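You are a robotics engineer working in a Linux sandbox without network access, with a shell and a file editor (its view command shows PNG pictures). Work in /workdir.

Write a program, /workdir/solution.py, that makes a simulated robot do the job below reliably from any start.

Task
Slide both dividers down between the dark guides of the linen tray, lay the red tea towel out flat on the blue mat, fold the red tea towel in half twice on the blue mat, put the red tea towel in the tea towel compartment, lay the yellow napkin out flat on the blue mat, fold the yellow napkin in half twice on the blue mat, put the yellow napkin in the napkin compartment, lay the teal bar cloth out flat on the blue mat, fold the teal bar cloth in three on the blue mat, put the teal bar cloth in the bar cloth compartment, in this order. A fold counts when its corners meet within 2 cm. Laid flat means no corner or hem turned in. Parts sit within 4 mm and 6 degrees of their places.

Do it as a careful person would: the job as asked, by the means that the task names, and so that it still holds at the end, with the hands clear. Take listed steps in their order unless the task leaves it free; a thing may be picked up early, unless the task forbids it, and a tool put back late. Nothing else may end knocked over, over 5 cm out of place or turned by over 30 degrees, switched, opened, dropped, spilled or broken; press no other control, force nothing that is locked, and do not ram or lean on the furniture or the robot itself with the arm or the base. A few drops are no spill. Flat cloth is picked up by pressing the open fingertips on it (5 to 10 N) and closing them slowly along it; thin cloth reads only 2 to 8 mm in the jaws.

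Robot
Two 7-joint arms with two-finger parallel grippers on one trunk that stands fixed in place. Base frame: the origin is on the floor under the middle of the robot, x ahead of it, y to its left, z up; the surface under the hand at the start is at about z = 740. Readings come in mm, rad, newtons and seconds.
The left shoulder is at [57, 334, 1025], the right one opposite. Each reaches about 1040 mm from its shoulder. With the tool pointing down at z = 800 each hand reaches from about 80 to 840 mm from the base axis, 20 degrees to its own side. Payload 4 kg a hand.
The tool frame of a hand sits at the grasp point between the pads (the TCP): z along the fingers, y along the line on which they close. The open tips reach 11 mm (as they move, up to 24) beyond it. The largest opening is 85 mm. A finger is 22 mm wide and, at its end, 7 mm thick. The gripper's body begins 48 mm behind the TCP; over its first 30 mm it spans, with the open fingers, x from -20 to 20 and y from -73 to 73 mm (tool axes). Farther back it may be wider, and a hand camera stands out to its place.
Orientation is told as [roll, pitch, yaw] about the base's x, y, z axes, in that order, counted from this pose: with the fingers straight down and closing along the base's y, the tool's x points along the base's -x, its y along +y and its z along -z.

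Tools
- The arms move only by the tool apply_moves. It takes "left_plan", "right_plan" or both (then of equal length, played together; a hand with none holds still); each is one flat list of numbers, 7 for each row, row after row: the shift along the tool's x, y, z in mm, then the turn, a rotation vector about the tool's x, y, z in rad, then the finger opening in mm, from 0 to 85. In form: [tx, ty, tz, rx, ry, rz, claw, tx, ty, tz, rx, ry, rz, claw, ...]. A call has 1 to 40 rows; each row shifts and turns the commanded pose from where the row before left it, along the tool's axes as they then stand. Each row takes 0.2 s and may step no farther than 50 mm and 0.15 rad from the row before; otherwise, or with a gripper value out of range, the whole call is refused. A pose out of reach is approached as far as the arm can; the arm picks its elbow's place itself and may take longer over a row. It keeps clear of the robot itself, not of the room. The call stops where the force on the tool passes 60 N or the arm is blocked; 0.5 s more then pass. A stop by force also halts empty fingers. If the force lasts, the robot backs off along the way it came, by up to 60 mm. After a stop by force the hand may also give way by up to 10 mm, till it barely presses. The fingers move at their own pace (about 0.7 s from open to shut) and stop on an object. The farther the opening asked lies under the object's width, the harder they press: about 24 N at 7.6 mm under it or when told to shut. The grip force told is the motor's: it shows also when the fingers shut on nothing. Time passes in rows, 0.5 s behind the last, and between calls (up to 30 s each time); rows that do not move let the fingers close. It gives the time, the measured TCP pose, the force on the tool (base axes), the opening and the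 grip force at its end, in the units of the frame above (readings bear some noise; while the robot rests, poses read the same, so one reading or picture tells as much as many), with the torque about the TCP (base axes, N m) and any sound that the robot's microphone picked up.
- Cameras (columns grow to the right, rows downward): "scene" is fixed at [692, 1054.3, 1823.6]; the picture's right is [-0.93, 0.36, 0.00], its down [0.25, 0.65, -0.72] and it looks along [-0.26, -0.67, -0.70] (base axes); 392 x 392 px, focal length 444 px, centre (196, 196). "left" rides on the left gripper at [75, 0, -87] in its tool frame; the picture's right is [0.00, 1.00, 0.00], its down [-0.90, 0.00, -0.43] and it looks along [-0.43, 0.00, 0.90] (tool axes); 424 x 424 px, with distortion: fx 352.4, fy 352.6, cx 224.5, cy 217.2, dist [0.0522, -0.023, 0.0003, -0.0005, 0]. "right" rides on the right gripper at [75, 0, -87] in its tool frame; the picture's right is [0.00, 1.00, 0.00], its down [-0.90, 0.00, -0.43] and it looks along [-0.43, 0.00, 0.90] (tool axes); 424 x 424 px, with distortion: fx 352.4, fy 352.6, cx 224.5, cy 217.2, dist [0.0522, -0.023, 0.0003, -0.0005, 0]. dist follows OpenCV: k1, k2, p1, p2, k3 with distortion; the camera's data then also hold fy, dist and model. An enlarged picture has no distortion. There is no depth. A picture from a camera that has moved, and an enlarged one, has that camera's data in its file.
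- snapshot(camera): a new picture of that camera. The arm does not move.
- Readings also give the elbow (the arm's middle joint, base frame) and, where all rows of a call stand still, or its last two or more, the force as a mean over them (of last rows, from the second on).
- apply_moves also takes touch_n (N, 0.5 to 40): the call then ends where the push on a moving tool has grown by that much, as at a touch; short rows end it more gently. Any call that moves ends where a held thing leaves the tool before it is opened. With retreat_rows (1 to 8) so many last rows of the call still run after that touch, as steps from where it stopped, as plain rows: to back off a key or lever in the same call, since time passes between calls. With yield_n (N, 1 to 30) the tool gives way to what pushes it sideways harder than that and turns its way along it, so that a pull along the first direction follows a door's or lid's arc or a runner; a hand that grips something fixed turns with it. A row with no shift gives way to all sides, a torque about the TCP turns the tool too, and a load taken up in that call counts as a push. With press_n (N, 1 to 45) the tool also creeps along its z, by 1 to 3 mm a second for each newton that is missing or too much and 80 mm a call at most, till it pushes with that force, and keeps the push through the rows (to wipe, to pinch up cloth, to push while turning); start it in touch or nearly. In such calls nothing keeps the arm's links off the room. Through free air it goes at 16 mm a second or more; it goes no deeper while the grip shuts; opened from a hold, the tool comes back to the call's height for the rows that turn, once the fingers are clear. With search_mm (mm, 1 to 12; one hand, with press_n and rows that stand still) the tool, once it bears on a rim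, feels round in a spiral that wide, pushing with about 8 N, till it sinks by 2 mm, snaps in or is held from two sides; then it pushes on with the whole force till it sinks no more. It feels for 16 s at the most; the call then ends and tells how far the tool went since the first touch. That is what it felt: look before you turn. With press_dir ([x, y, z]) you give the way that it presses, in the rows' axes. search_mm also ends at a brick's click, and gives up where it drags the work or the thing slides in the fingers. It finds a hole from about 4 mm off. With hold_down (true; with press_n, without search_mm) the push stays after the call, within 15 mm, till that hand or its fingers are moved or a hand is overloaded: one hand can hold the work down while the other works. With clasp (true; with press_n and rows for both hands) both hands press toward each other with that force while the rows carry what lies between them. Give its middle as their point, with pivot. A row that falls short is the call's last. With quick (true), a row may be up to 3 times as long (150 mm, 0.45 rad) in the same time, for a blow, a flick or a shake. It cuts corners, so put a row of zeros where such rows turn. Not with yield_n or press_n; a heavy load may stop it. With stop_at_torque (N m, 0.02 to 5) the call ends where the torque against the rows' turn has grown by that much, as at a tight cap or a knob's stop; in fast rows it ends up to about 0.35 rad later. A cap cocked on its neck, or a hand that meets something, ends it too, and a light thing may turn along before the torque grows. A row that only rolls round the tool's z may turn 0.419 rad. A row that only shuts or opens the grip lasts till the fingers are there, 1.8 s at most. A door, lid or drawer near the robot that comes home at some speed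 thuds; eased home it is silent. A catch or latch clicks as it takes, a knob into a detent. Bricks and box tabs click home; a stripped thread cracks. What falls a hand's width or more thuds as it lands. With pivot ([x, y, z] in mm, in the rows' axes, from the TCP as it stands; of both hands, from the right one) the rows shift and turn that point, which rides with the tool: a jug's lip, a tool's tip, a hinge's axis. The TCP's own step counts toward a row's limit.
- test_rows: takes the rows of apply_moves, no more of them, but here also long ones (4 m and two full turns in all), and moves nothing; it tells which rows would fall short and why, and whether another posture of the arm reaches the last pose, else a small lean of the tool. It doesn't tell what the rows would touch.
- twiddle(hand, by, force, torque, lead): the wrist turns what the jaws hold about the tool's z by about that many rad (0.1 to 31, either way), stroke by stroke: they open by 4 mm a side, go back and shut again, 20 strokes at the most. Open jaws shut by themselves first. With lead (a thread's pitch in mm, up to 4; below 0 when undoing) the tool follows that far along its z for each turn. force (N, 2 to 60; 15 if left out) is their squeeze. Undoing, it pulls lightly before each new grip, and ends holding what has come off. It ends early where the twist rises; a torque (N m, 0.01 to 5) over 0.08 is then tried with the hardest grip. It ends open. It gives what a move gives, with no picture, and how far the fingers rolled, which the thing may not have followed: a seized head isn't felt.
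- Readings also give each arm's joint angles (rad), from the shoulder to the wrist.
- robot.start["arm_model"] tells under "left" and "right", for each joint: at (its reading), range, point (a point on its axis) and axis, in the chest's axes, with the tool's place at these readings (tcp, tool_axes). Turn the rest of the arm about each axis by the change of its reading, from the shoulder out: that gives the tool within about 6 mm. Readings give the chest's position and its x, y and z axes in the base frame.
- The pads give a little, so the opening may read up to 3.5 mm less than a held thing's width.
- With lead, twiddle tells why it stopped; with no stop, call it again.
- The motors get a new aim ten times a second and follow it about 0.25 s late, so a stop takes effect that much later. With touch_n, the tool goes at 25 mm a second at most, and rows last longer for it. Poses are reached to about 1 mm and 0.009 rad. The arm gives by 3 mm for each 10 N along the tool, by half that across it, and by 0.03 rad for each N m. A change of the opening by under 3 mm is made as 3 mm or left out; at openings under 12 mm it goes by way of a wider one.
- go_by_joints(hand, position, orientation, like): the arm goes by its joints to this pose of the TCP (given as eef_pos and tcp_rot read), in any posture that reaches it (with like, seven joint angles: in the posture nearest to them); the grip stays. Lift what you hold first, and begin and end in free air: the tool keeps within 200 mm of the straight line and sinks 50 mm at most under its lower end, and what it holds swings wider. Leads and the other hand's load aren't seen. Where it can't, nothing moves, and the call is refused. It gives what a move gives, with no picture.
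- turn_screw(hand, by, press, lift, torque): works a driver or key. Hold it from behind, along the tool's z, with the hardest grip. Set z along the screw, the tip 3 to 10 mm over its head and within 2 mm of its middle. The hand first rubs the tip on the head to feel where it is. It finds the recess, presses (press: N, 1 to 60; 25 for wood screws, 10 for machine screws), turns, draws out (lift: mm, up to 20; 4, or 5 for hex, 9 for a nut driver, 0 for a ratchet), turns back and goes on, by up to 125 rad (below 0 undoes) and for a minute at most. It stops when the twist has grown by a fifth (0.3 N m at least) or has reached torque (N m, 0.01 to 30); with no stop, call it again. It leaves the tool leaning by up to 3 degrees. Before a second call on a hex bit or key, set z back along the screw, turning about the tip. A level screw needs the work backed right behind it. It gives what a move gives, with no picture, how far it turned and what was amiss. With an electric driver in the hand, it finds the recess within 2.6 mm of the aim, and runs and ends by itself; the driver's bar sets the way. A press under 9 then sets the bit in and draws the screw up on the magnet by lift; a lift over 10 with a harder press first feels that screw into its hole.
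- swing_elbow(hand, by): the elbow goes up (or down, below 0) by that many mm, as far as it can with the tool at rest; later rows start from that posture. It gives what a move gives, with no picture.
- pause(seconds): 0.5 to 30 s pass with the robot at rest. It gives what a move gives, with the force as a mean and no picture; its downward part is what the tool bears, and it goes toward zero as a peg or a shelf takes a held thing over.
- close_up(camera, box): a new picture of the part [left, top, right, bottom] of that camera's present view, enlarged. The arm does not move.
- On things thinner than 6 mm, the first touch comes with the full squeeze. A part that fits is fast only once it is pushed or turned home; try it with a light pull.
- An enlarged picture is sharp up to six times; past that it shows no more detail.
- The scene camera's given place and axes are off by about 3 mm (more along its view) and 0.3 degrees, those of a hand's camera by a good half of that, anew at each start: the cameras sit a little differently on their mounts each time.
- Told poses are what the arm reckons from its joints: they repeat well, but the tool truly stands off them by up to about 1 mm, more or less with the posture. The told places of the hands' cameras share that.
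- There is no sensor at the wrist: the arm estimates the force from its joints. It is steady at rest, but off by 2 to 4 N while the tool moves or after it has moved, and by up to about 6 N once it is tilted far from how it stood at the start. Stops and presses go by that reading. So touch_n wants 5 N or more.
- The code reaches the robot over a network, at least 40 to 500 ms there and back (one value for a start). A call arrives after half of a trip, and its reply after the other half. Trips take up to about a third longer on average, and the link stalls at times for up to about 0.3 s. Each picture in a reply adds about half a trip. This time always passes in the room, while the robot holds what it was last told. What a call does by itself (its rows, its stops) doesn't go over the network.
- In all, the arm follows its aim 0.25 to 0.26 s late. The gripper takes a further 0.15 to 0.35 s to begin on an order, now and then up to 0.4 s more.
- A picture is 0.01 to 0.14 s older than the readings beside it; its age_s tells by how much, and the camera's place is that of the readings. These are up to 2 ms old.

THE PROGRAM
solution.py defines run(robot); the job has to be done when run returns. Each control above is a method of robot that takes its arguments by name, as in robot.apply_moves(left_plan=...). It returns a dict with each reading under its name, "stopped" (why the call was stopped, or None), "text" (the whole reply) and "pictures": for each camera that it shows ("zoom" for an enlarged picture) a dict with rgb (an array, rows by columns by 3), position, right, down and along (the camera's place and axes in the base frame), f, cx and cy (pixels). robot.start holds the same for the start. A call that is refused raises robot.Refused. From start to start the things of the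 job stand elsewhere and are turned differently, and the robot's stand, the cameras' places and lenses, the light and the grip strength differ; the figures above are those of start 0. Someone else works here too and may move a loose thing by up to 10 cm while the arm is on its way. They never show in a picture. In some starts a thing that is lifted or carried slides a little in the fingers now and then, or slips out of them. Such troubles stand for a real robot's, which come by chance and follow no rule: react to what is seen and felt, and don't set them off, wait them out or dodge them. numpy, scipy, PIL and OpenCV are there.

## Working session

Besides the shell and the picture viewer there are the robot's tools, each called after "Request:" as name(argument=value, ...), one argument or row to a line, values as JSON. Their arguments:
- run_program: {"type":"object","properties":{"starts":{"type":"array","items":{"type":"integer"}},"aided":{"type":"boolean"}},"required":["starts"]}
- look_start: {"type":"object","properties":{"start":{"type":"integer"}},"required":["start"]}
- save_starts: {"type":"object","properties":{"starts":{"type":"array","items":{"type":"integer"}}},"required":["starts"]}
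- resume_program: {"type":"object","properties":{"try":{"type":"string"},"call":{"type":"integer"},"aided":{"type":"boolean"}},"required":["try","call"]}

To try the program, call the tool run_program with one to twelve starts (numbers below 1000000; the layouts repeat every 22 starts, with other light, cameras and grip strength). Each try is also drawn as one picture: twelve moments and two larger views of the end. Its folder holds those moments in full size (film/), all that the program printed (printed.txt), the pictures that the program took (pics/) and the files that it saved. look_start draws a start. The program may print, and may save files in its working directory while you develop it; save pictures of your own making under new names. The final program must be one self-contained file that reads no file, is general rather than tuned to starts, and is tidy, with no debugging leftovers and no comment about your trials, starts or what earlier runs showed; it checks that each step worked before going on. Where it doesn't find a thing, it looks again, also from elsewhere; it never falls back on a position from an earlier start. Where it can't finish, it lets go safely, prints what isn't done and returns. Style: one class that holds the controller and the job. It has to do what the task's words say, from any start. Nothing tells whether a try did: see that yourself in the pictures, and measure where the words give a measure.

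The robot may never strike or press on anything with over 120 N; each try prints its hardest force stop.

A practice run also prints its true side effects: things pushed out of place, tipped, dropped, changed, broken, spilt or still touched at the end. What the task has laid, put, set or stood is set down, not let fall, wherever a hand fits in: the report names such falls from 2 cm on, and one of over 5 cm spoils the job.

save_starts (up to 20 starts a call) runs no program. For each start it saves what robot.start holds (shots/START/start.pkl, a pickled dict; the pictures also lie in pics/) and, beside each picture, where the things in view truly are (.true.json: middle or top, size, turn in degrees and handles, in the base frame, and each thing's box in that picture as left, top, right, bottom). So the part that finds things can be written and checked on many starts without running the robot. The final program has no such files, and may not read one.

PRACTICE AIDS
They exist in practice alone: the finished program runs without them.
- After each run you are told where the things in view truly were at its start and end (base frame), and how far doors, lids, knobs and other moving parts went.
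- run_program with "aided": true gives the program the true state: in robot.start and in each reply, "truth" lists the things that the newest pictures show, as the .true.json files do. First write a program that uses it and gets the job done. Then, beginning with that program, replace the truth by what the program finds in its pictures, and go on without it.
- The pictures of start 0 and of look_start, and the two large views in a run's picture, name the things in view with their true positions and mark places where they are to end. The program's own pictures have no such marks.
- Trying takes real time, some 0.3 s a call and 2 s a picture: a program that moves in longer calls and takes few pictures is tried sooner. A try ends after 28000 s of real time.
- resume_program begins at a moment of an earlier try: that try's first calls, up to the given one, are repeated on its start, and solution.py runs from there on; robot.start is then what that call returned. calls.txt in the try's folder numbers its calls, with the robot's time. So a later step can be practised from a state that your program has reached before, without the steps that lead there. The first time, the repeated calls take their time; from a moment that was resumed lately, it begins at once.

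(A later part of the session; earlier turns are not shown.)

```bash
cd /workdir; cat dev/p5_fold.py dev/p6_flow.py
```

```text
    # ------------------------------------------------------------------ folding

    @staticmethod
    def facing(quad, way):
        """A figure's corners, beginning with the two of the side that lies farthest along a way."""
        return np.roll(quad, -np.argmax((quad + np.roll(quad, -1, 0)) @ way), 0)

    def lift_in_half(self, quad, trail):
        """Lift a cloth by its middle line and trail it down doubled, with the fold toward `trail`."""
        quad = self.facing(quad, trail)
        middles = (quad[[0, 1]] + quad[[3, 2]]) / 2
        along, width = unit(middles[1] - middles[0]), np.linalg.norm(middles[1] - middles[0])
        depth = np.linalg.norm(quad[0] + quad[1] - quad[2] - quad[3]) / 4
        opening = 42
        hang = depth - opening / 2
        middle = np.array([max(self.mat[0] - 110, 385) + depth / 2, self.mat[1] + min(MAT_SIZE[1] / 2 - width / 2 - 10, 50)])
        way, _ = self.plan_lay([(spot, normal(along)) for spot in middles + [13 * along, -13 * along]], -trail, width - 27,
                               [(trail, middle + (depth / 2 - 22) * trail, 0)],
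                               [(hang + 85, hang + 30, 0), (hang + 60, hang - 10, 0.1), (hang, hang - 16, 0.2), (hang / 2, hang / 2 - 5, 0.3), (0, 10, 0.4)])
        if way and self.pinch(way[0], opening, most=4.5) and self.move(*way[2:6]) and self.hook("hung", "left") and self.move(*way[5:], step=25):
            self.hook("laid", "left")
            self.let_go(HANDS, 24)
        else:
            self.give_up_hold(HANDS)

    def ends_of(self, quad, out, spine):
        """A strip's corners: the end toward `out`, then the other, each with its corner at the spine first."""
        quad = self.facing(quad, out)
        return quad[[0, 1, 3, 2]] if (quad[0] - quad[1]) @ spine > 0 else quad[[1, 0, 2, 3]]

    def scoop(self, hand, ends, leaves):
        """Take the end of a folded cloth flat between the pads, near its open side.  True if they have all its leaves.

        The other hand lifts it by its spine, so that the lower finger can slide under every leaf."""
        def under(aside, reach, height=1.5, width=56):
            spot = ends[1] + aside * across - reach * out
            pose = pose_at(spot, self.level + height + 6, yaws_across(hand, spot, out)[0], 1.03 * out)
            return shifted(pose, width / 2 * np.r_[-np.cos(1.03) * out, np.sin(1.03)] + tip_rise(width) * axes_of(pose)[:, 2])

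        helper, breadth, depth, back, lift, opening = OTHER[hand], np.linalg.norm(ends[0] - ends[1]), 28, 68, 42, 56
        bite, rock, pinched, scooped = {2: (42, 0.07, 0.6, 1.0), 4: (54, 0.06, 2.15, 2.6)}[leaves]
        out, across = unit(ends[0] + ends[1] - ends[2] - ends[3]), unit(ends[0] - ends[1])
        spot = ends[0] + back * unit(ends[2] - ends[0]) - (bite / 2 - 7) * across
        yaw = max(yaws_across(helper, spot, normal(out)), key=lambda yaw: heading(yaw) @ out)
        hold = eased({helper: pose_at(spot, self.level + 20, yaw, -0.15 * out + rock * across)}, 20)[0][helper]
        if not self.travel({hand: under(breadth + 18, -70, 90), **eased({helper: at_height(hold, self.level + 70)})[0]}, opening):
            return False
        V = self.variant if leaves == 4 else {}
        inset, gap, over = V.get('inset', INSET), V.get('gap', opening), V.get('over', 0)
        if not self.pinch({helper: hold}, bite, {helper: -across}, [0, 0, lift, 0, *-0.2 * out - rock * across], least=pinched):
            return False
        self.hook("raised")
        entry = breadth - max(bite, 52)
        self.move({hand: under(breadth + 18, -10, 20)}, {hand: under(breadth + 18, depth)}, step=30)
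        self.move({hand: under(entry, depth)}, step=12)
        self.hook("lift")
        self.nudge([helper], [0, 0, 5 - lift], step=14)
        if V.get('unpinch'):
            self.work_fingers([helper], [0, 0, 0, *np.arange(15, bite + 6, 8)], {helper: -across}, 5)
        self.set_fingers([helper], *[self.grip[helper]] * 4, press_n=5, hold_down=True)
        self.hook("pinned")
        if gap < opening:
            self.play([{hand: under(entry, depth, 2.5, gap + (opening - gap) * share)} for share in (1, 1, 0.7, 0.4, 0.1, 0, 0)], gap)
        self.move({hand: under(inset - over, depth, 1.5, gap)}, {hand: under(inset, depth, 1.5, gap)}, step=12)
        self.hook("in")
        self.play([{hand: under(inset, depth, 2.5, gap * share)} for share in (1, 1, 0.75, 0.5, 0.25, 0, 0, 0)], 0)
        self.nudge([helper], [0, 0, 8])
        self.set_fingers([helper], max(32, self.grip[helper]))
        self.move(*[{helper: shifted(self.pose(helper), [*-away * out, up])} for away, up in ((20, 50), (120, 140))])
        self.hook("held", hand)
        if self.holds([hand], scooped):
            return True
        self.play([{hand: under(inset, depth, 2.5, opening * share)} for share in (0, 0, 0.25, 0.5, 0.75, 1, 1)], opening)
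        self.move({hand: under(inset, -30, 4)}, {hand: under(inset, -60, 80)}, step=20)
        return False

    def look_past(self, hand, colour, ends):
        """The shape of a cloth whose end a hand has just scooped up, as seen by the other hand; without it, the hand lets go."""
        other = OTHER[hand]
        self.move(self.view_poses([other], ends[2:].mean(0), 30, 280), grip=85)
        shape = self.shape_in([self.picture(other)], colour, ends.mean(0))
        self.move({other: self.rest_pose(other)})
        if shape is None:
            self.give_up_hold([hand])
        return shape

    def fold_end_over(self, colour, quad, spine):
        """Take a strip's left end over onto its right end."""
        ends = self.ends_of(quad, LEFTWARD, spine)
        if not self.scoop("left", ends, 2):
            return
        shape = self.look_past("left", colour, ends)
        if shape is None:
            return
        ends, start = self.ends_of(quad_of(shape["outline"])[0], LEFTWARD, spine), self.pose("left")
        back = unit(ends[1] - ends[3])
        end = start[:2] - ((start[:2] - ends[3]) @ back - 31) * back - 3 * spine
        self.hook("ends", ends, end)
        half = np.linalg.norm(end - start[:2]) / 2
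        keys = [(0.08, 0.3 * half + 10, 0.75), (0.3, 0.76 * half + 9, 0.3), (0.6, 0.76 * half + 9, 0), (0.85, 0.4 * half + 18, -0.3), (1, 18, -0.4)]
        way = [eased({"left": pose_at(start[:2] + share * (end - start[:2]), self.level + z, start[3], lean * back)})[0] for share, z, lean in keys]
        if self.move(*way, step=28):
            self.hook("end")
            return self.let_go(["left"], 50)
        self.give_up_hold(["left"])

    def fold_in_three(self, quad, forth):
        """Pinch a cloth a third of the way in and lay that line on the far hem, so that its three leaves zigzag."""
        quad = self.facing(quad, forth)
        far, near = quad[:2], quad[[3, 2]]
        along = unit(far[1] - far[0])
        forth, drafts = -normal(along), []
        keys = [(1 / 3, 0, 0, 20), (0.54, 48, 0, 4), (0.66, 58, 0.1, 2), (0.8, 46, 0.3, 2), (0.89, 20, 0.4, 4)]
        for hands in itertools.permutations(HANDS):
            for yaws in itertools.product(*[yaws_across(hand, spot, forth) for hand, spot in zip(hands, near)]):
                drafts.append(([({hand: pose_at(spot, self.level + z, yaw, lean * forth)
                                  for hand, spot, yaw in zip(hands, near + share * (far - near) + [15 * along, -15 * along], yaws)}, rocking)
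                                for share, z, lean, rocking in keys], 0))
        way, _ = best_way(drafts)
        if way and self.pinch(way[0], 56, dict.fromkeys(HANDS, forth), [*8 * forth, 25]) and self.move(*way[1:], step=20):
            self.hook("end")
            self.let_go(HANDS, 30)
        else:
            self.give_up_hold(HANDS)

    # ------------------------------------------------------------------ putting away

    def compartment(self, colour):
        return self.tray[:2] + np.mean(CLOTHS[colour]["compartment"]) * heading(self.tray[3])

    def carry(self, colour, quad, spine):
        """Take a folded cloth by its open end and trail it into its compartment.  True if it was set down there.

        The hand leans as it did in taking it: so the leaves land as they lay."""
        ends = self.ends_of(quad, -LEFTWARD, spine)
        shape = self.scoop("right", ends, 4) and self.look_past("right", colour, ends)
        if not shape:
            return False
        edge, far = (ends[k + 1] + INSET * unit(ends[k] - ends[k + 1]) for k in (0, 2))
        start, out, length = self.pose("right"), unit(edge - far), np.linalg.norm(edge - far)
        hang, floor, drafts = length - 24, self.level + self.variant.get('floor', 6), []
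        last_lean, free_lean = np.interp([270 - hang, 236 - hang], [40, 60, 80, 100, 125, 150], [0, 0.3, 0.5, 0.63, 0.88, 1])
        for turn in (0, np.pi, -np.pi):
            trail = -normal(heading(wrapped(self.tray[3], np.pi) + turn))
            first = self.compartment(colour) + (start[:2] - shape["middle"] - 6 * spine) @ normal(out) * normal(trail) - 130 * trail
            yaw = start[3] + turn + wrapped(bearing(trail) - bearing(out) - turn)
            stations = [pose_at(start[:2] - 0.2 * hang * out, self.level + 0.5 * hang, start[3], out),
                        pose_at(start[:2] - 0.6 * hang * out, floor + hang + 60, start[3], 0.7 * out)]
            stations += [pose_at(first + along * trail, floor + z, yaw, lean * trail) for along, z, lean in
                         ((25, hang + 60, 0.7), (32, hang + 10, 1.03), (hang / 2 + 20, hang / 2 + 15, 1.03),
                          (hang - 20, 50, min(last_lean + 0.3, 1.03)), (hang, 15, last_lean),
                          (hang + 2, 18, last_lean), (hang + 34, 8 + 11 * free_lean, free_lean), (hang + 38, 80, free_lean))]
            drafts.append(([({"right": pose}, 0.6) for pose in stations], 0.1 * abs(turn)))
        way, _ = best_way(drafts)
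        if not (way and self.move(*way[:3], step=30) and self.move(*way[3:-3], step=25) and self.holds(["right"])):
            self.give_up_hold(["right"])
            return False
        self.hook("end", "right")
        if self.variant.get('low'):
            self.move(way[-3], way[-3], way[-3], grip=26)
            self.move(way[-2], step=10)
            self.move(way[-1], step=30)
        else:
            self.let_go(["right"], 40)
        return True

    def carry_strip(self, colour, quad):
        """Squeeze a long, narrow pad across near both its ends, and set it down in its compartment.  True if it was set down there."""
        def holding(middle, along, z):
            return {hand: pose_at(middle + SIDE[hand] * 66 * along, self.level + z, SIDE[hand] * OUTWARD + bearing(along) - np.pi / 2,
                                  SIDE[hand] * leans[hand] * along) for hand in HANDS}

        quad = self.facing(quad, LEFTWARD)
        start = quad.mean(0), unit(quad[:2].mean(0) - quad[2:].mean(0))
        goal = self.compartment(colour), normal(heading(wrapped(self.tray[3], np.pi)))
        leans = {"left": 0.05, "right": 0.05}
        while leans["left"] < 0.8 and max(faults(holding(*goal, z)).max() for z in (10, 110)) > 0:
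            leans["left"] += 0.05
        if not self.pinch(holding(*start, 0), 85, pile=22):
            self.let_go(HANDS, 85)
            return False
        if not (self.move(*[eased(holding(*place, 110))[0] for place in (start, goal)], step=30)
                and self.move(holding(*goal, 22), step=15) and self.holds(HANDS)):
            self.give_up_hold()
            return False
        self.hook("end", "right")
        self.set_fingers(HANDS, 68)
        self.nudge(HANDS, [0, 0, 90], step=20)
        return True

    def hook(self, tag, *what):
        return True

    # ------------------------------------------------------------------ the job

    # A check weighs each flaw against its limit.  The limits widen by `leeway` when a cloth has been begun anew.

    def flat_quad(self, shape, size, leeway):
        """The corners of a cloth that lies flat on the mat, else None."""
        quad, misfit = quad_of(shape["outline"])
        sides = np.sort(np.linalg.norm(quad - np.roll(quad, 1, 0), axis=1))
        blunt = max(np.linalg.norm(shape["outline"] - corner, axis=1).min() for corner in quad)
        flaws = [abs(1 - shape["area"] / size.prod()) / 0.037, misfit / 9, blunt / 10, np.abs(np.repeat(np.sort(size), 2) - sides).max() / 13]
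        self.hook("flaws", flaws)
        return quad if max(flaws) < 1 + leeway and self.on_mat(quad, 6 + 100 * leeway).all() else None

    def folded_quad(self, shape, size, leeway):
        """The corners of a folded cloth whose leaves lie square on each other, else None."""
        quad, misfit = quad_of(shape["outline"])
        flaws = [abs(0.985 - shape["area"] / size.prod()) / 0.05, misfit / 11.5, excess_of(shape["outline"], size) / 8]
        self.hook("flaws", flaws)
        return quad if max(flaws) < 1 + leeway else None

    def is_put_away(self, colour, size, leeway):
        """Whether the folded cloth lies in its compartment, with its leaves square on each other."""
        verdicts = []
        for shift, yaw in ((-50, -OUTWARD), (50, np.pi - OUTWARD)):
            self.travel(eased({"right": pose_at(self.compartment(colour) + [0, shift], self.level + 260, yaw)})[0], 85)
            verdicts.append(self.put_in(self.picture("right"), colour, size, leeway))
        return all(verdicts)

    def put_in(self, pic, colour, size, leeway):
        middle = self.compartment(colour)
        places = grid(middle, (120, 170))
        tint, seen = sample(pic, places, self.level + 12)
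        sure = colour_masks(tint, colour)[1] & seen
        if sure.sum() < 2000:
            return False
        inside = (places - self.tray[:2]) @ box_axes(self.tray)[:2, :2]
        maybe = unlike_bamboo(tint, colour) & seen & (np.abs(inside) < INSIDE / 2 + 6).all(-1) & (distance_to(sure) < 26)
        patch = ndimage.binary_opening(ndimage.binary_fill_holes(ndimage.binary_closing(sure | maybe, iterations=2)), np.ones((15, 15)))
        if not patch.any():
            return False
        patch = main_part(patch, sure)
        (low, high), (along, across) = CLOTHS[colour]["compartment"], inside[patch].T
        beyond = max(low - along.min(), along.max() - high, np.abs(across).max() - INSIDE[1] / 2)
        flaws = [abs(0.975 - patch.sum() / size.prod()) / 0.085, excess_of(outline_of(patch, places), size) / 13.5, beyond / 3]
        self.hook("put", flaws)
        return max(flaws) < 1 + leeway

    def put_away(self, colour, quad):
        """Take the folded cloth a step toward its compartment.  True once it has been set down there."""
        if self.tray_has_moved():
            self.find_tray()
        if CLOTHS[colour]["leaves"] == 3:
            return self.carry_strip(colour, quad)
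        quad = self.facing(quad, LEFTWARD)
        room = quad[2:, 1].mean() - footprint(self.tray, TRAY)[:, 1].max()
        if room < 160:
            self.slide("left", quad[:2].mean(0) - 30 * LEFTWARD, quad[1] - quad[0], (178 - room) * LEFTWARD)
            return False
        return self.carry(colour, quad, AHEAD)

    def fold_and_put_away(self, colour, leeway):
        """Fold a cloth that has been laid on the mat, and put it away.  True if it ends neat in its compartment.

        After each step, its outline on the mat tells whether the step is done, or can be tried again, or has spoilt it."""
        cloth = CLOTHS[colour]
        whole = np.array(cloth["size"])
        if cloth["leaves"] == 3:
            steps = [(whole, lambda quad: self.fold_in_three(quad, AHEAD))]
            folded, slack = whole / [1, 3] + [0, cloth["thickness"]], leeway + 0.6
        else:
            steps = [(whole, lambda quad: self.lift_in_half(quad, AHEAD)), (whole / [1, 2], lambda quad: self.fold_end_over(colour, quad, AHEAD))]
            folded, slack = whole / 2, leeway
        steps.append((folded, lambda quad: self.put_away(colour, quad)))
        stages, tries = [0], np.zeros(len(steps))
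        while tries.max() < 4:
            self.unwind()
            shape = self.look_at_mat(colour)
            if shape is None or not shape["whole"]:
                return False
            quads = {stage: self.folded_quad(shape, steps[stage][0], slack + 0.3 * (tries[stage] > 0)) if stage else self.flat_quad(shape, whole, leeway) for stage in stages}
            stage = next((stage for stage in stages if quads[stage] is not None), None)
            self.hook("stage", stage, quads.get(stage))
            if stage is None:
                self.last_seen = shape
                return False
            if steps[stage][1](quads[stage]):
                return self.is_put_away(colour, folded, slack)
            tries[stage] += 1
            stages = range(stage, min(stage + 2, len(steps)))
        return False

    def do_cloth(self, colour):
        """Spread a cloth, fold it and put it away, beginning anew whenever it does not come out neat."""
        self.last_seen, lays = None, 0
        while self.reading["time_s"] < PATIENCE:
            try:
                self.unwind()
                shape, self.last_seen = self.last_seen or self.find_cloth(colour), None
                laid = self.open_in_air(shape, colour)
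                if not laid:
                    self.give_up_hold()
                if self.fold_and_put_away(colour, min(0.08 * lays, 0.7)):
                    return
                lays += laid
            except self.robot.Refused:
                self.give_up_hold()
                lays += 1
        raise Stuck(f"the {CLOTHS[colour]['name']} does not come out neat")

    def set_up(self):
        for hand in HANDS:
            self.take_posture(hand)
        self.find_mat()
        self.find_tray()

    def run(self):
        steps = [("finding the mat and the tray", self.set_up, ())]
        steps += [(f"fitting divider {number}", self.fit_divider, (slot,)) for number, slot in enumerate(SLOTS, 1)]
        steps += [(f"folding and putting away the {cloth['name']}", self.do_cloth, (colour,)) for colour, cloth in CLOTHS.items()]
        try:
            while steps:
                steps[0][1](*steps[0][2])
                steps.pop(0)
        except (Stuck, self.robot.Refused) as trouble:
            print(f"Stopped: {trouble}.  Not done: {'; '.join(name for name, _, _ in steps)}.")
            self.give_up_hold()
        else:
            self.travel({hand: self.rest_pose(hand) for hand in HANDS}, 85)
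            print("The dividers are in, and the three cloths lie folded in their compartments.")


def run(robot):
    LinenJob(robot).run()
```

```bash
cd /workdir; cat dev/p4_cloth.py
```

```text
    # ------------------------------------------------------------------ handling cloth

    def work_fingers(self, hands, widths, draws, force):
        """Press the fingertips on the cloth and take them through the widths.

        A hand with a way in `draws` moves so that its finger on that side stays in its place."""
        for _ in range(3):
            now, first = self.poses(hands), min(self.width(hand) for hand in hands)
            path = [{hand: shifted(now[hand], [*draws.get(hand, np.zeros(2)) * (first - width) / 2, tip_rise(first) - tip_rise(width)])
                     for hand in hands} for width in widths]
            downward = {"press_dir": (-axes_of(*now.values())[2]).tolist()} if len(now) == 1 else {}
            if self.play(path, widths, press_n=force, **downward):
                return
            reached = min(self.width(hand) for hand in hands)
            widths = [reached] * 3 + [width for width in widths[:-1] if (width - reached) * (widths[-1] - reached) > 0] + widths[-1:]

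    def pinch(self, poses, opening, draws={}, lift=(0, 0, 30), pile=0.0, least=0.6, most=None):
        """Pinch the cloth at the given poses and raise it a little.  True if every hand holds more than `least` of it.

        A hand that has too little tries again with a wider bite.  With `most`, the pinch has to be
        no thicker than that and to succeed at once; otherwise the cloth is smoothed out again."""
        def at(height):
            return {hand: at_height(poses[hand], self.level + height + pile * (height > 10) + 11 * np.sin(np.linalg.norm(poses[hand][4:])) - tip_rise(opening))
                    for hand in empty}

        empty = list(poses)
        if not self.travel(eased(at(65), 20)[0], opening):
            return False
        for _ in range(3):
            if not self.move(at(32), grip=opening):
                break
            self.move(at(7), step=5, touch_n=7)
            if any(self.pose(hand)[2] > pose[2] and self.force(hand)[2] > 4 for hand, pose in at(16).items()):
                break
            self.work_fingers(empty, [opening] * 5 + [*np.arange(opening - 5, 12, -5), 0, 0], draws, 10)
            self.hook("shut", [self.width(hand) for hand in poses])
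            if most and any(self.holds([hand], most) for hand in poses):
                self.work_fingers(empty, [0, 0], {}, 3)
            clean = not (most and any(self.holds([hand], most) for hand in poses))
            shut = {hand: at_height(pose, max(pose[2], self.level + 5)) for hand, pose in self.poses(poses).items()}
            if clean and self.holds(poses, least):
                self.move({hand: shifted(pose, lift) for hand, pose in shut.items()})
            empty = [hand for hand in poses if not self.holds([hand], least)]
            self.hook("pinched", [self.width(hand) for hand in poses])
            if clean and not empty:
                return True
            self.move(shut)
            if most:
                self.work_fingers(list(poses), [0, 0, *np.arange(15, opening + 6, 5)], {}, 8)
                self.nudge(poses, [0, 0, 60], step=30)
                return False
            self.let_go(empty, 18, 30)
            opening = min(opening + 8, 85)
        return False

    def holds(self, hands, least=0.6):
        return all(self.width(hand) > least for hand in hands)

    def let_go(self, hands, opening, rise=60.0):
        self.set_fingers(hands, opening)
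        self.nudge(hands, [0, 0, rise], step=30)

    def give_up_hold(self, hands=HANDS):
        """Trail whatever the hands still hold down on the mat, and let go."""
        hands = sorted(hands, key=lambda hand: (self.holds([hand]), self.pose(hand)[2]))
        for hand in hands:
            pose = self.pose(hand)
            if hand == hands[-1] and self.holds([hand]):
                height = pose[2] - self.level
                toward = unit(self.mat - pose[:2]) * min(height, np.linalg.norm(self.mat - pose[:2]) + 60) * (height > 70)
                self.move(eased({hand: pose_at(pose[:2] + toward, self.level + 25, pose[3])})[0], step=30)
            self.set_fingers([hand], 50)
            self.nudge([hand], [0, 0, 30] - 50 * axes_of(self.pose(hand))[:, 2], step=30)
            self.move({hand: self.rest_pose(hand)})

    def plan_lay(self, holds, inward, span, landings, profile, face=1):
        """A way to lift a cloth by two holds, keep them `span` apart and trail it down, with its cost.

        A hold is a spot and the direction in which the fingers close.  The cloth lies toward `inward`.
        The profile gives the way down as (distance to go, height, lean)."""
        drafts = []
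        for (left, right), (trail, end, price) in itertools.product((holds, holds[::-1]), landings):
            line, centre = left[0] - right[0], (left[0] + right[0]) / 2
            outward = -face * np.sign(cross(line, inward)) * normal(line)
            turn = wrapped(bearing(trail) - bearing(outward))
            top, height = end - profile[0][0] * trail, profile[0][1]
            keys = [(centre, 0, 0, np.linalg.norm(line), 0, 20), (centre, 60, 0, span - 3, 0, 4),
                    ((2 * centre + top) / 3, max(height * 0.6, 80), 0.25, span - 3, 0, 1),
                    ((centre + 2 * top) / 3, height * 0.9, 0.65, span - 3, 0, 1), (top, height, 1, span - 3, 0, 1)]
            keys += [(end - back * trail, z, 1, span, lean, 1 if back else 8) for back, z, lean in profile]
            for yaws in itertools.product(yaws_across("left", *left), yaws_across("right", *right)):
                stations = [({hand: pose_at(middle + SIDE[hand] * apart / 2 * heading(bearing(line) + turn * share),
                                            self.level + z, yaw + turn * share, lean * trail)
                              for hand, yaw in zip(HANDS, yaws)}, rocking) for middle, z, share, apart, lean, rocking in keys]
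                drafts.append((stations, price + 0.1 * abs(turn)))
        return best_way(drafts)

    def line_of_hands(self):
        return self.pose("left")[:2] - self.pose("right")[:2]

    def tension(self):
        return (self.force("right") - self.force("left"))[:2] @ unit(self.line_of_hands()) / 2

    def stretch(self, longest):
        """Part the hands till the cloth between them is just taut; gives by how much they have parted."""
        line = self.line_of_hands()
        for _ in range(3 * (self.tension() < 3.5)):
            room = longest - np.linalg.norm(self.line_of_hands())
            parted = {hand: shifted(self.pose(hand), SIDE[hand] * room / 2 * unit(line)) for hand in HANDS}
            if room < 5 or self.move(parted, step=5, touch_n=5) or self.tension() > 1.8 or not self.holds(HANDS):
                break
        return self.line_of_hands() - line - (1.5 * np.clip(self.tension(), 0, 14) + 2) * unit(line)

    # ------------------------------------------------------------------ spreading
    # The cloth is hung up by a pinch in its middle.  A corner that hangs out is taken flat between the
    # pads, and the free hand runs down its hem to the next corner.  So no corner gets a crease.

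    def work_place(self):
        return np.array([self.mat[0], np.clip(0, self.mat[1] - 110, self.mat[1] + 20)])

    def is_free(self, spot):
        """Whether fingers can come down on a spot: on the table or in a compartment, and clear of the divider rest."""
        along, across = (spot - self.tray[:2]) @ box_axes(self.tray)[:2, :2]
        if abs(across) < INSIDE[1] / 2 - 40 and abs(along) < INSIDE[0] / 2 - 40:
            return np.abs(along - np.array(SLOTS)).min() > 40
        return spot[0] > self.mat[0] - MAT_SIZE[0] / 2 - 5 and all(
            depth_in(box, spot) < -28 for box in self.obstacles + [footprint(self.tray, TRAY)])

    def find_cloth(self, colour):
        """The shape of a cloth, wherever it lies."""
        for middle in self.sightings(lambda pic, places: patch_of(pic, colour, places, self.level + 10)[0]):
            hand = "left" if middle[1] > -100 else "right"
            for _ in range(2):
                self.travel(self.view_poses([hand], middle, 10), 85)
                shape = self.shape_in([self.picture(hand)], colour, middle)
                if shape is None or shape["whole"]:
                    break
                middle = shape["middle"]
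            if shape is not None:
                return shape
        raise Stuck(f"the {CLOTHS[colour]['name']} is not to be seen")

    def hang_up(self, shape, colour):
        """Pinch a cloth off its middle, so that one corner hangs lowest, and hold it up over the mat.

        Gives the hand that has it, or None."""
        outline, diagonal, drafts = shape["outline"], np.hypot(*CLOTHS[colour]["size"]), []
        offsets = (outline[::12] - shape["middle"]) * self.random.uniform(0.3, 0.5, (len(outline[::12]), 1))
        spots = shape["middle"] + offsets
        merits = np.array([min(depth_in(outline, spot), 30.) * self.is_free(spot) for spot in spots])
        merits += (merits > 12) * np.linalg.norm(offsets, axis=1) / 2
        for index in [*np.argsort(-merits)[:3], np.argmin(spots[:, 0] + 1000 * (merits <= 12))]:
            for hand, across in itertools.product(HANDS, (AHEAD, LEFTWARD)):
                for yaw in yaws_across(hand, spots[index], across) if merits[index] > 8 else ():
                    stations = [(pose_at(spots[index], self.level, yaw), 20), (pose_at(spots[index], self.level + 60, yaw), 20),
                                (pose_at((3 * spots[index] + self.work_place()) / 4, self.level + 0.8 * diagonal, yaw), 1),
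                                (pose_at(self.work_place(), self.level + min(diagonal, 420), SIDE[hand] * 0.85 * np.pi), 1)]
                    drafts.append(([({hand: pose}, rocking) for pose, rocking in stations], 0.3 * (hand == "right") - merits[index] / 100))
        way, _ = best_way(drafts, 6)
        if way is None:
            raise Stuck(f"the {CLOTHS[colour]['name']} is out of reach")
        (hand,) = way[0]
        self.travel({OTHER[hand]: self.rest_pose(OTHER[hand])})
        return hand if self.pinch(way[0], 44, pile=14) and self.move(*way[2:], step=35) and self.holds([hand]) else None

    def side_view(self, hand, colour, azimuth):
        """Look from the side at a cloth that hangs low over the mat.

        Gives the camera's place; for each downward tip of the outline, the lines of sight to it and
        to its edges; and a test that tells which places the cloth may fill."""
        axis, out = self.work_place(), heading(azimuth)
        pose = pose_at(axis, self.level + 75, azimuth + SIDE[hand] * np.pi, 0.77 * out)
        self.move(eased({hand: shifted(pose, np.r_[265 * out, 124] - axes_of(pose) @ CAMERA)})[0], grip=85)
        pic = self.picture(hand)
        eye, places = pic["position"], grid((0, self.level + 60), (160, 120))
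        xy, z = axis + places[..., :1] * normal(out), places[..., 1]
        behind = lifted(pic, xy, np.minimum(z, eye[2] - 1)[..., None], self.level)
        tint, seen = sample(pic, xy, z)
        seen &= np.linalg.norm(behind - xy, axis=-1) < 750
        maybe, sure = colour_masks(tint, colour)
        near = distance_to(sure)
        hides_mat = self.on_mat(behind, -6) & (tint[..., :2] @ MAT_TINT < 0.65 * MAT_TINT @ MAT_TINT)
        labels, _ = ndimage.label(ndimage.binary_opening(seen & (hides_mat | maybe & (near < 30)), np.ones((1, 3))))
        parts = np.flatnonzero(np.bincount(labels[sure | (hides_mat & (near < 70))])[1:] > 40) + 1
        inner, tips = ndimage.binary_erosion(seen, iterations=3), []
        for label in parts:
            outline = outline_of(labels == label, places)
            heights = outline[:, 1] + 1e-6 * np.arange(len(outline))
            for index in np.flatnonzero(heights == ndimage.minimum_filter1d(heights, 31, mode="wrap")):
                tip, *edges = points = outline[(index + np.array([0, -26, 26])) % len(outline)]
                if inner[tuple(np.round(tip - places[0, 0]).astype(int))] and cross(*(edges - tip)) < 60:
                    tips.append(np.c_[axis + points[:, :1] * normal(out), points[:, 1]] - eye)

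        def may_fill(points):
            hits = eye + (points - eye) * ((axis - eye[:2]) @ out) / ((points - eye)[:, :2] @ out)[:, None]
            cells = np.c_[(hits[:, :2] - axis) @ normal(out), hits[:, 2]] - places[0, 0]
            return ndimage.map_coordinates(np.isin(labels, parts) | ~seen, cells.T, order=0, cval=1)

        self.hook("view", eye, tips)
        return eye, sorted(tips, key=lambda sights: sights[0, 2])[:5], may_fill

    def corner_holds(self, hand, colour):
        """The ways to take a corner of the cloth that hangs from the other hand.

        Each tells the holder's yaw that turns the corner's edge to this hand, the spot to take as seen from the
        holder, the hand's roll, the slant of the far hem, a cost, and what share of the fingers may meet cloth."""
        side, holder = SIDE[hand], self.pose(OTHER[hand])
        azimuths = sorted(side * np.array([0.75, 1.3, 1.85]), key=lambda azimuth: abs(azimuth - bearing(self.pose(hand)[4:])))
        eyes, tips, tests = zip(*[self.side_view(hand, colour, azimuth) for azimuth in azimuths])
        lowest = min([eye[2] + found[0][0, 2] for eye, found in zip(eyes, tips) if found], default=0)
        for match in itertools.product(*[[(eye, sight) for sight in found] + [None] for eye, found in zip(eyes, tips)]):
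            if match.count(None) > 1:
                continue
            seen_from, sights = zip(*filter(None, match))
            tip, miss = meeting_point(seen_from, [sight[0] for sight in sights])
            if miss > (1.5 if None in match else 4) or tip[2] < self.level + 8 or not all(may_fill(tip + NEAR_TIP).any() for may_fill in tests):
                continue
            hems, misfit = hems_at(tip, seen_from, sights)
            misfit += 0.4 * (None in match)
            for near, far in (hems, hems[::-1]):
                face, spot = np.cross(near, far), tip + 13 * near + 14 * far
                out = unit(normal(face[:2])) * np.sign(normal(face[:2]) @ (near - far)[:2])
                x, y, _ = axes_of(pose_at(spot, 0, bearing(out) + np.pi, 1.5 * out)).T
                roll = np.clip(np.arctan((face @ x) / (face @ y)), -0.6, 0.6)
                jaws = spot + (JAWS + [0, 0, 12]) @ axes_of(pose_at(spot, 0, bearing(out) + np.pi + roll, 1.5 * out)).T
                risk = np.all([may_fill(jaws) for may_fill in tests], 0).mean()
                cost = miss / 10 + 2 * misfit + 0.7 * far[2] + face[2] ** 2 + (tip[2] - lowest) / 60 + max(0, (holder[:2] - tip[:2]) @ out) / 80
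                self.hook("tip", tip, miss, misfit, cost, risk, wrapped(side * 1.35 - bearing(out)))
                for turn in wrapped(side * 1.35 - bearing(out)) + np.array([0, 2, -2]) * np.pi:
                    if wrist_room(OTHER[hand], shifted(holder, [0, 0, 0, turn])) > 0.25:
                        yield dict(yaw=holder[3] + turn, spot=spun(spot - holder[:3], turn), roll=roll, slant=np.arcsin(far[2]),
                                   cost=cost + 0.05 * abs(turn), risk=risk + 0.1 * (abs(turn) > 0.9))

    def turn_holder(self, holder, z, yaw, rise=0.0):
        """Hold the cloth at a height and a yaw, leaning so that the hand can still go up by `rise`, and let it settle."""
        self.move({holder: at_height(eased({holder: pose_at(self.work_place(), z + rise, yaw)})[0][holder], z)}, step=20)
        self.set_fingers([holder], *[0] * 6)

    def choose_corner(self, hand, colour):
        """Turn the hanging cloth till a corner shows that the fingers can reach freely.

        Gives the best way to take a tip, marked as sure if it is such a corner; None if no tip shows."""
        holder, options, yaws = OTHER[hand], [], []
        for _ in range(5):
            now = self.pose(holder)
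            eye, tips, _ = self.side_view(hand, colour, SIDE[hand] * 0.75)
            rise = self.level + 48 - eye[2] - tips[0][0, 2] if tips else -90
            if abs(rise) < 16 or now[2] + rise < self.level + 130:
                break
            self.turn_holder(holder, now[2] + rise, now[3], 80)
        for look in range(4):
            if yaws:
                unseen = [option for option in options if np.abs(wrapped(option["yaw"] - np.array(yaws))).min() > 0.4]
                unseen.append(dict(cost=1.9, yaw=SIDE[holder] * (0.2 * np.pi + (abs(yaws[-1]) + 0.9) % (1.5 * np.pi))))
                self.turn_holder(holder, self.pose(holder)[2], min(unseen, key=lambda option: option["cost"])["yaw"], 80)
            if not self.holds([holder]):
                return None
            yaws.append(self.pose(holder)[3])
            options = [option for option in options if abs(wrapped(option["yaw"] - yaws[-1])) > 0.4] + list(self.corner_holds(hand, colour))
            options.sort(key=lambda option: option["cost"] + 3 * option["risk"])
            for option in options:
                if option["risk"] < 0.12 + 0.015 * look and option["cost"] + 3 * option["risk"] < 1.5 + 0.27 * look:
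                    return dict(option, sure=True)
        return dict(options[0], sure=False) if options else None

    def take_tip(self, hand, colour, hold):
        """Take a tip of the cloth that the other hand holds up.  True if the hand has it."""
        holder, out = OTHER[hand], heading(SIDE[hand] * 1.35)
        self.hook("choice", hold)
        pose = pose_at(self.work_place() + hold["spot"][:2], self.level + 150, SIDE[hand] * (1.35 + np.pi) + hold["roll"], 1.5 * out)
        self.move({hand: shifted(pose, [*190 * out, 40])}, grip=38)
        self.turn_holder(holder, pose[2] - hold["spot"][2], hold["yaw"])
        pose[:3], ahead = self.pose(holder)[:3] + hold["spot"], axes_of(pose)[:, 2]
        self.move({hand: shifted(pose, -70 * ahead)}, {hand: shifted(pose, (12 if hold["sure"] else 20) * ahead)}, step=28)
        self.hook("at tip", hand)
        self.set_fingers([hand], 0)
        if not self.holds([hand]):
            self.move({hand: shifted(pose, -150 * ahead)})
        return self.holds([hand])

    def holds_one_layer(self, hand, colour):
        return self.holds([hand]) and self.width(hand) < CLOTHS[colour]["thickness"] + 0.3

    def tracing(self, hand, top, down, back):
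        """The level pose of a hand at the hem that hangs from the other one."""
        lean = np.clip(np.arctan2(down, back), 1.1, 1.38) if down > 150 else 1.38
        return {hand: pose_at(top[:2] + [0, SIDE[hand] * back], top[2] - down, SIDE[hand] * OUTWARD, (0, SIDE[hand] * lean))}

    def presenting(self, hand, colour, lean):
        """The pose from which a hand lets a cloth hang by its corner, with a hem toward the other hand."""
        z = self.level + np.hypot(*CLOTHS[colour]["size"]) + 20
        return eased({hand: pose_at(self.work_place(), z, SIDE[hand] * np.pi / 2, (0, SIDE[hand] * min(lean, 1.2)))}, 5)[0]

    def present(self, holder, colour, lean):
        """Let the cloth hang from one hand, with the other one open and ready beside it."""
        self.grip[OTHER[holder]] = 40
        self.move({**self.presenting(holder, colour, lean), **self.tracing(OTHER[holder], self.presenting(holder, colour, 0)[holder], 100, 190)}, step=30)
        self.set_fingers([holder], *[0] * 5)

    def hand_over(self, hand, colour):
        """Raise the hand that has a corner, rolling it with the cloth while the other one swings round and lets go."""
        other, side = OTHER[hand], SIDE[hand]
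        low, high, top = self.pose(hand), self.pose(other), self.presenting(hand, colour, 0)[hand]
        way = []
        for share in (1 / 3, 2 / 3, 1):
            pose = low + share * (pose_at(top, top[2], top[3] + side * (np.pi - 2.1), (0, side * 1.4)) - low)
            apart = min(np.linalg.norm(high[:3] - low[:3]) * (1 - 0.25 * share), 330 - 130 * share)
            swung = pose[:3] + [-apart * np.sin(2.1 * share), -35 * side * share, apart * np.cos(2.1 * share)]
            way.append(eased({hand: pose, other: np.r_[swung, high[3:]]})[0])
        if not self.move(*way, step=30):
            return False
        self.set_fingers([other], 50)
        self.nudge([other], [0, -side * 120, 30])
        return self.holds([hand])

    def trace_hem(self, hand, colour, lengths, held, lean):
        """Run loose jaws down the hem from the other hand, which has `held` of it, and take the next corner.

        Whether the hem is still between the pads is felt by shutting them.  They back away from it till they
        lose it, and so learn where to take it near its edge.  Gives which of the lengths it has, or None."""
        holder, gap = OTHER[hand], CLOTHS[colour]["thickness"] + 7
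        self.present(holder, colour, lean)
        top = self.pose(holder)

        def at(along, back):
            return self.tracing(hand, top, np.sqrt(along ** 2 - back ** 2), back)

        def slide(*stations):
            for way in (stations, stations[-1:]):
                path = [self.poses([hand])] + self.path_through(way, 18)
                path[-1:] = [{hand: path[-1][hand] + share * (path[-2][hand] - path[-1][hand])} for share in (0.45, 0.25, 0.1, 0, 0)]
                if self.play(path, [gap] * (len(path) - 1) + [0]) or np.linalg.norm(self.force(hand)) > 10:
                    break
            self.hook("slid", hand)
            return self.holds([hand]) and self.width(hand) < gap - 2

        def slide_from_top(end, back, bow=8):
            self.move(self.tracing(hand, top, top[2] - self.pose(hand)[2], 170), self.tracing(hand, top, 30, 90), grip=40)
            self.move(at(30, -4), step=20)
            self.hook("enter", hand)
            return slide(at(end / 2, back / 2 - bow), at(end, back))

        length, end = lengths[0], lengths[0] - held - 20
        back = next((back for back in (0.3 * end - 40, 0.2 * end - 50) if self.holds([holder]) and slide_from_top(end, back)), None)
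        if back is None:
            return None
        if lengths[-1] > length and slide(at(end + lengths[-1] - length, back + 16)):
            length, end, back = lengths[-1], end + lengths[-1] - length, back + 16
        if self.holds([hand]) or slide_from_top(end, back):
            while back < 150 and slide(at(end - 50, back - 8), at(end, back + 14)):
                back += 14
        taken = any(slide_from_top(end, back - margin, bow) and self.holds_one_layer(hand, colour) for margin, bow in ((6, 10), (16, 20)))
        return length if taken else None

    def lay_out(self, tracer, colour, slant):
        """Draw the hem between the hands level and taut, trail the cloth down on the mat and let go.

        The hands lean far out at first, so that the pull goes through the very hem.  Then they tilt forward:
        as the hem goes slack, it falls away from the cloth.  The first corner lands as it lies in the jaws."""
        holder, now, (width, depth) = OTHER[tracer], self.poses(), CLOTHS[colour]["size"]
        span, room = np.linalg.norm(now[holder][:3] - now[tracer][:3]), max(MAT_SIZE[1] - width - 40, 0) / 2
        end = self.mat + [depth - 176, np.clip(60 - self.mat[1], 0, room)]
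        cramped = {"left": 0, "right": np.interp(end[1] - width / 2 - footprint(self.tray, TRAY)[:, 1].max(), [80, 200], [0.45, 0])}
        wide = {holder: 1.45, tracer: max(slant, 0) + 0.5}
        low = {holder: 1.45, tracer: 0.45 - cramped[tracer]}
        aside = SIDE[holder] * (np.pi / 2 + 0.85 * np.clip(slant, 0, 0.9))
        landing = np.r_[aside + SIDE[holder] * np.pi / 2, (1 - cramped[holder]) * heading(aside)]

        def station(to_go, z, span, tilt, leans, swing=np.pi / 2, landed=0.0):
            half = span / 2 * np.array([0, SIDE[holder] * np.sin(swing), np.cos(swing)])
            poses = {hand: shifted(tilted(pose_at(end - [to_go, 0], self.level + z, SIDE[hand] * yaw, (0, SIDE[hand] * leans[hand])), tilt), way * half)
                     for hand, yaw, way in ((holder, np.pi / 2, 1), (tracer, OUTWARD, -1))}
            poses[holder][3:] += landed * (landing - poses[holder][3:])
            return eased(poses)[0]

        def taut():
            return np.linalg.norm(self.line_of_hands() + self.stretch(width - 5))

        height = (now[holder][2] + now[tracer][2]) / 2 - self.level
        if not self.move(station(depth / 2, height + 10, span - 8, 0, {holder: 1.3, tracer: 1.3}, 0.8),
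                         station(depth / 2, depth + 30, span - 8, 0, wide), step=30):
            return False
        span = taut()
        self.hook("taut", span)
        if not (self.holds(HANDS) and self.move(station(depth / 2 + 30, depth + 30, span, 0.8, wide), station(depth + 35, depth + 20, span - 2, 0.8, low), step=30)):
            return False
        span = taut()
        self.hook("taut", span)
        way = [station(to_go, 18 + share * (depth - 36), span + 5 * landed, 0.7, low, landed=landed)
               for to_go, share, landed in ((depth + 20, 1, 0), (0.66 * depth + 28, 0.66, 0.4), (0.33 * depth + 30, 0.3, 0.8), (25, 0.04, 1), (0, 0, 1))]
        if not (self.holds(HANDS) and self.move(*way, step=30)):
            return False
        self.hook("down")
        self.set_fingers(HANDS, 21)
        drawn = shifted(self.pose(holder), [34, SIDE[holder] * (28 - 45 * cramped[holder]), 8])
        self.move({**station(-52, 16, span, 0.5, low, landed=1), holder: drawn},
                  {**station(-58, 80, span, 0.3, low, landed=1), holder: shifted(drawn, [0, 0, 70])}, step=20)
        return True

    def open_in_air(self, shape, colour):
        """Take a cloth up, get hold of both ends of a long hem and lay it down by these.

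        A doubtful hold still serves to hang a square cloth anew, with another tip lowest."""
        holder = self.hang_up(shape, colour)
        for _ in range(4):
            hold = holder and self.choose_corner(OTHER[holder], colour)
            lengths = sorted(set(CLOTHS[colour]["size"]))
            if hold is None or len(lengths) > 1 and not hold["sure"]:
                return False
            if not self.take_tip(OTHER[holder], colour, hold):
                continue
            slant = hold["slant"]
            while True:
                holder, length = OTHER[holder], None
                if not self.hand_over(holder, colour):
                    return False
                sure = hold["sure"] and self.holds_one_layer(holder, colour)
                for lean, held in ((0.55, 26), (0.25, 46)) * sure:
                    length = self.trace_hem(OTHER[holder], colour, lengths, held, slant + lean)
                    if length is not None or not self.holds([holder]):
                        break
                if length is None or not self.holds(HANDS):
                    break
                if length == lengths[-1]:
                    if self.lay_out(OTHER[holder], colour, slant):
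                        return True
                    break
                lengths, slant = lengths[1:], 0
            holder = next((hand for hand in (holder, OTHER[holder]) if self.holds([hand])), None)
            if holder is None:
                return False
            self.present(holder, colour, 0)
            self.turn_holder(holder, self.pose(holder)[2], SIDE[holder] * 0.85 * np.pi, 80)
        return False
```

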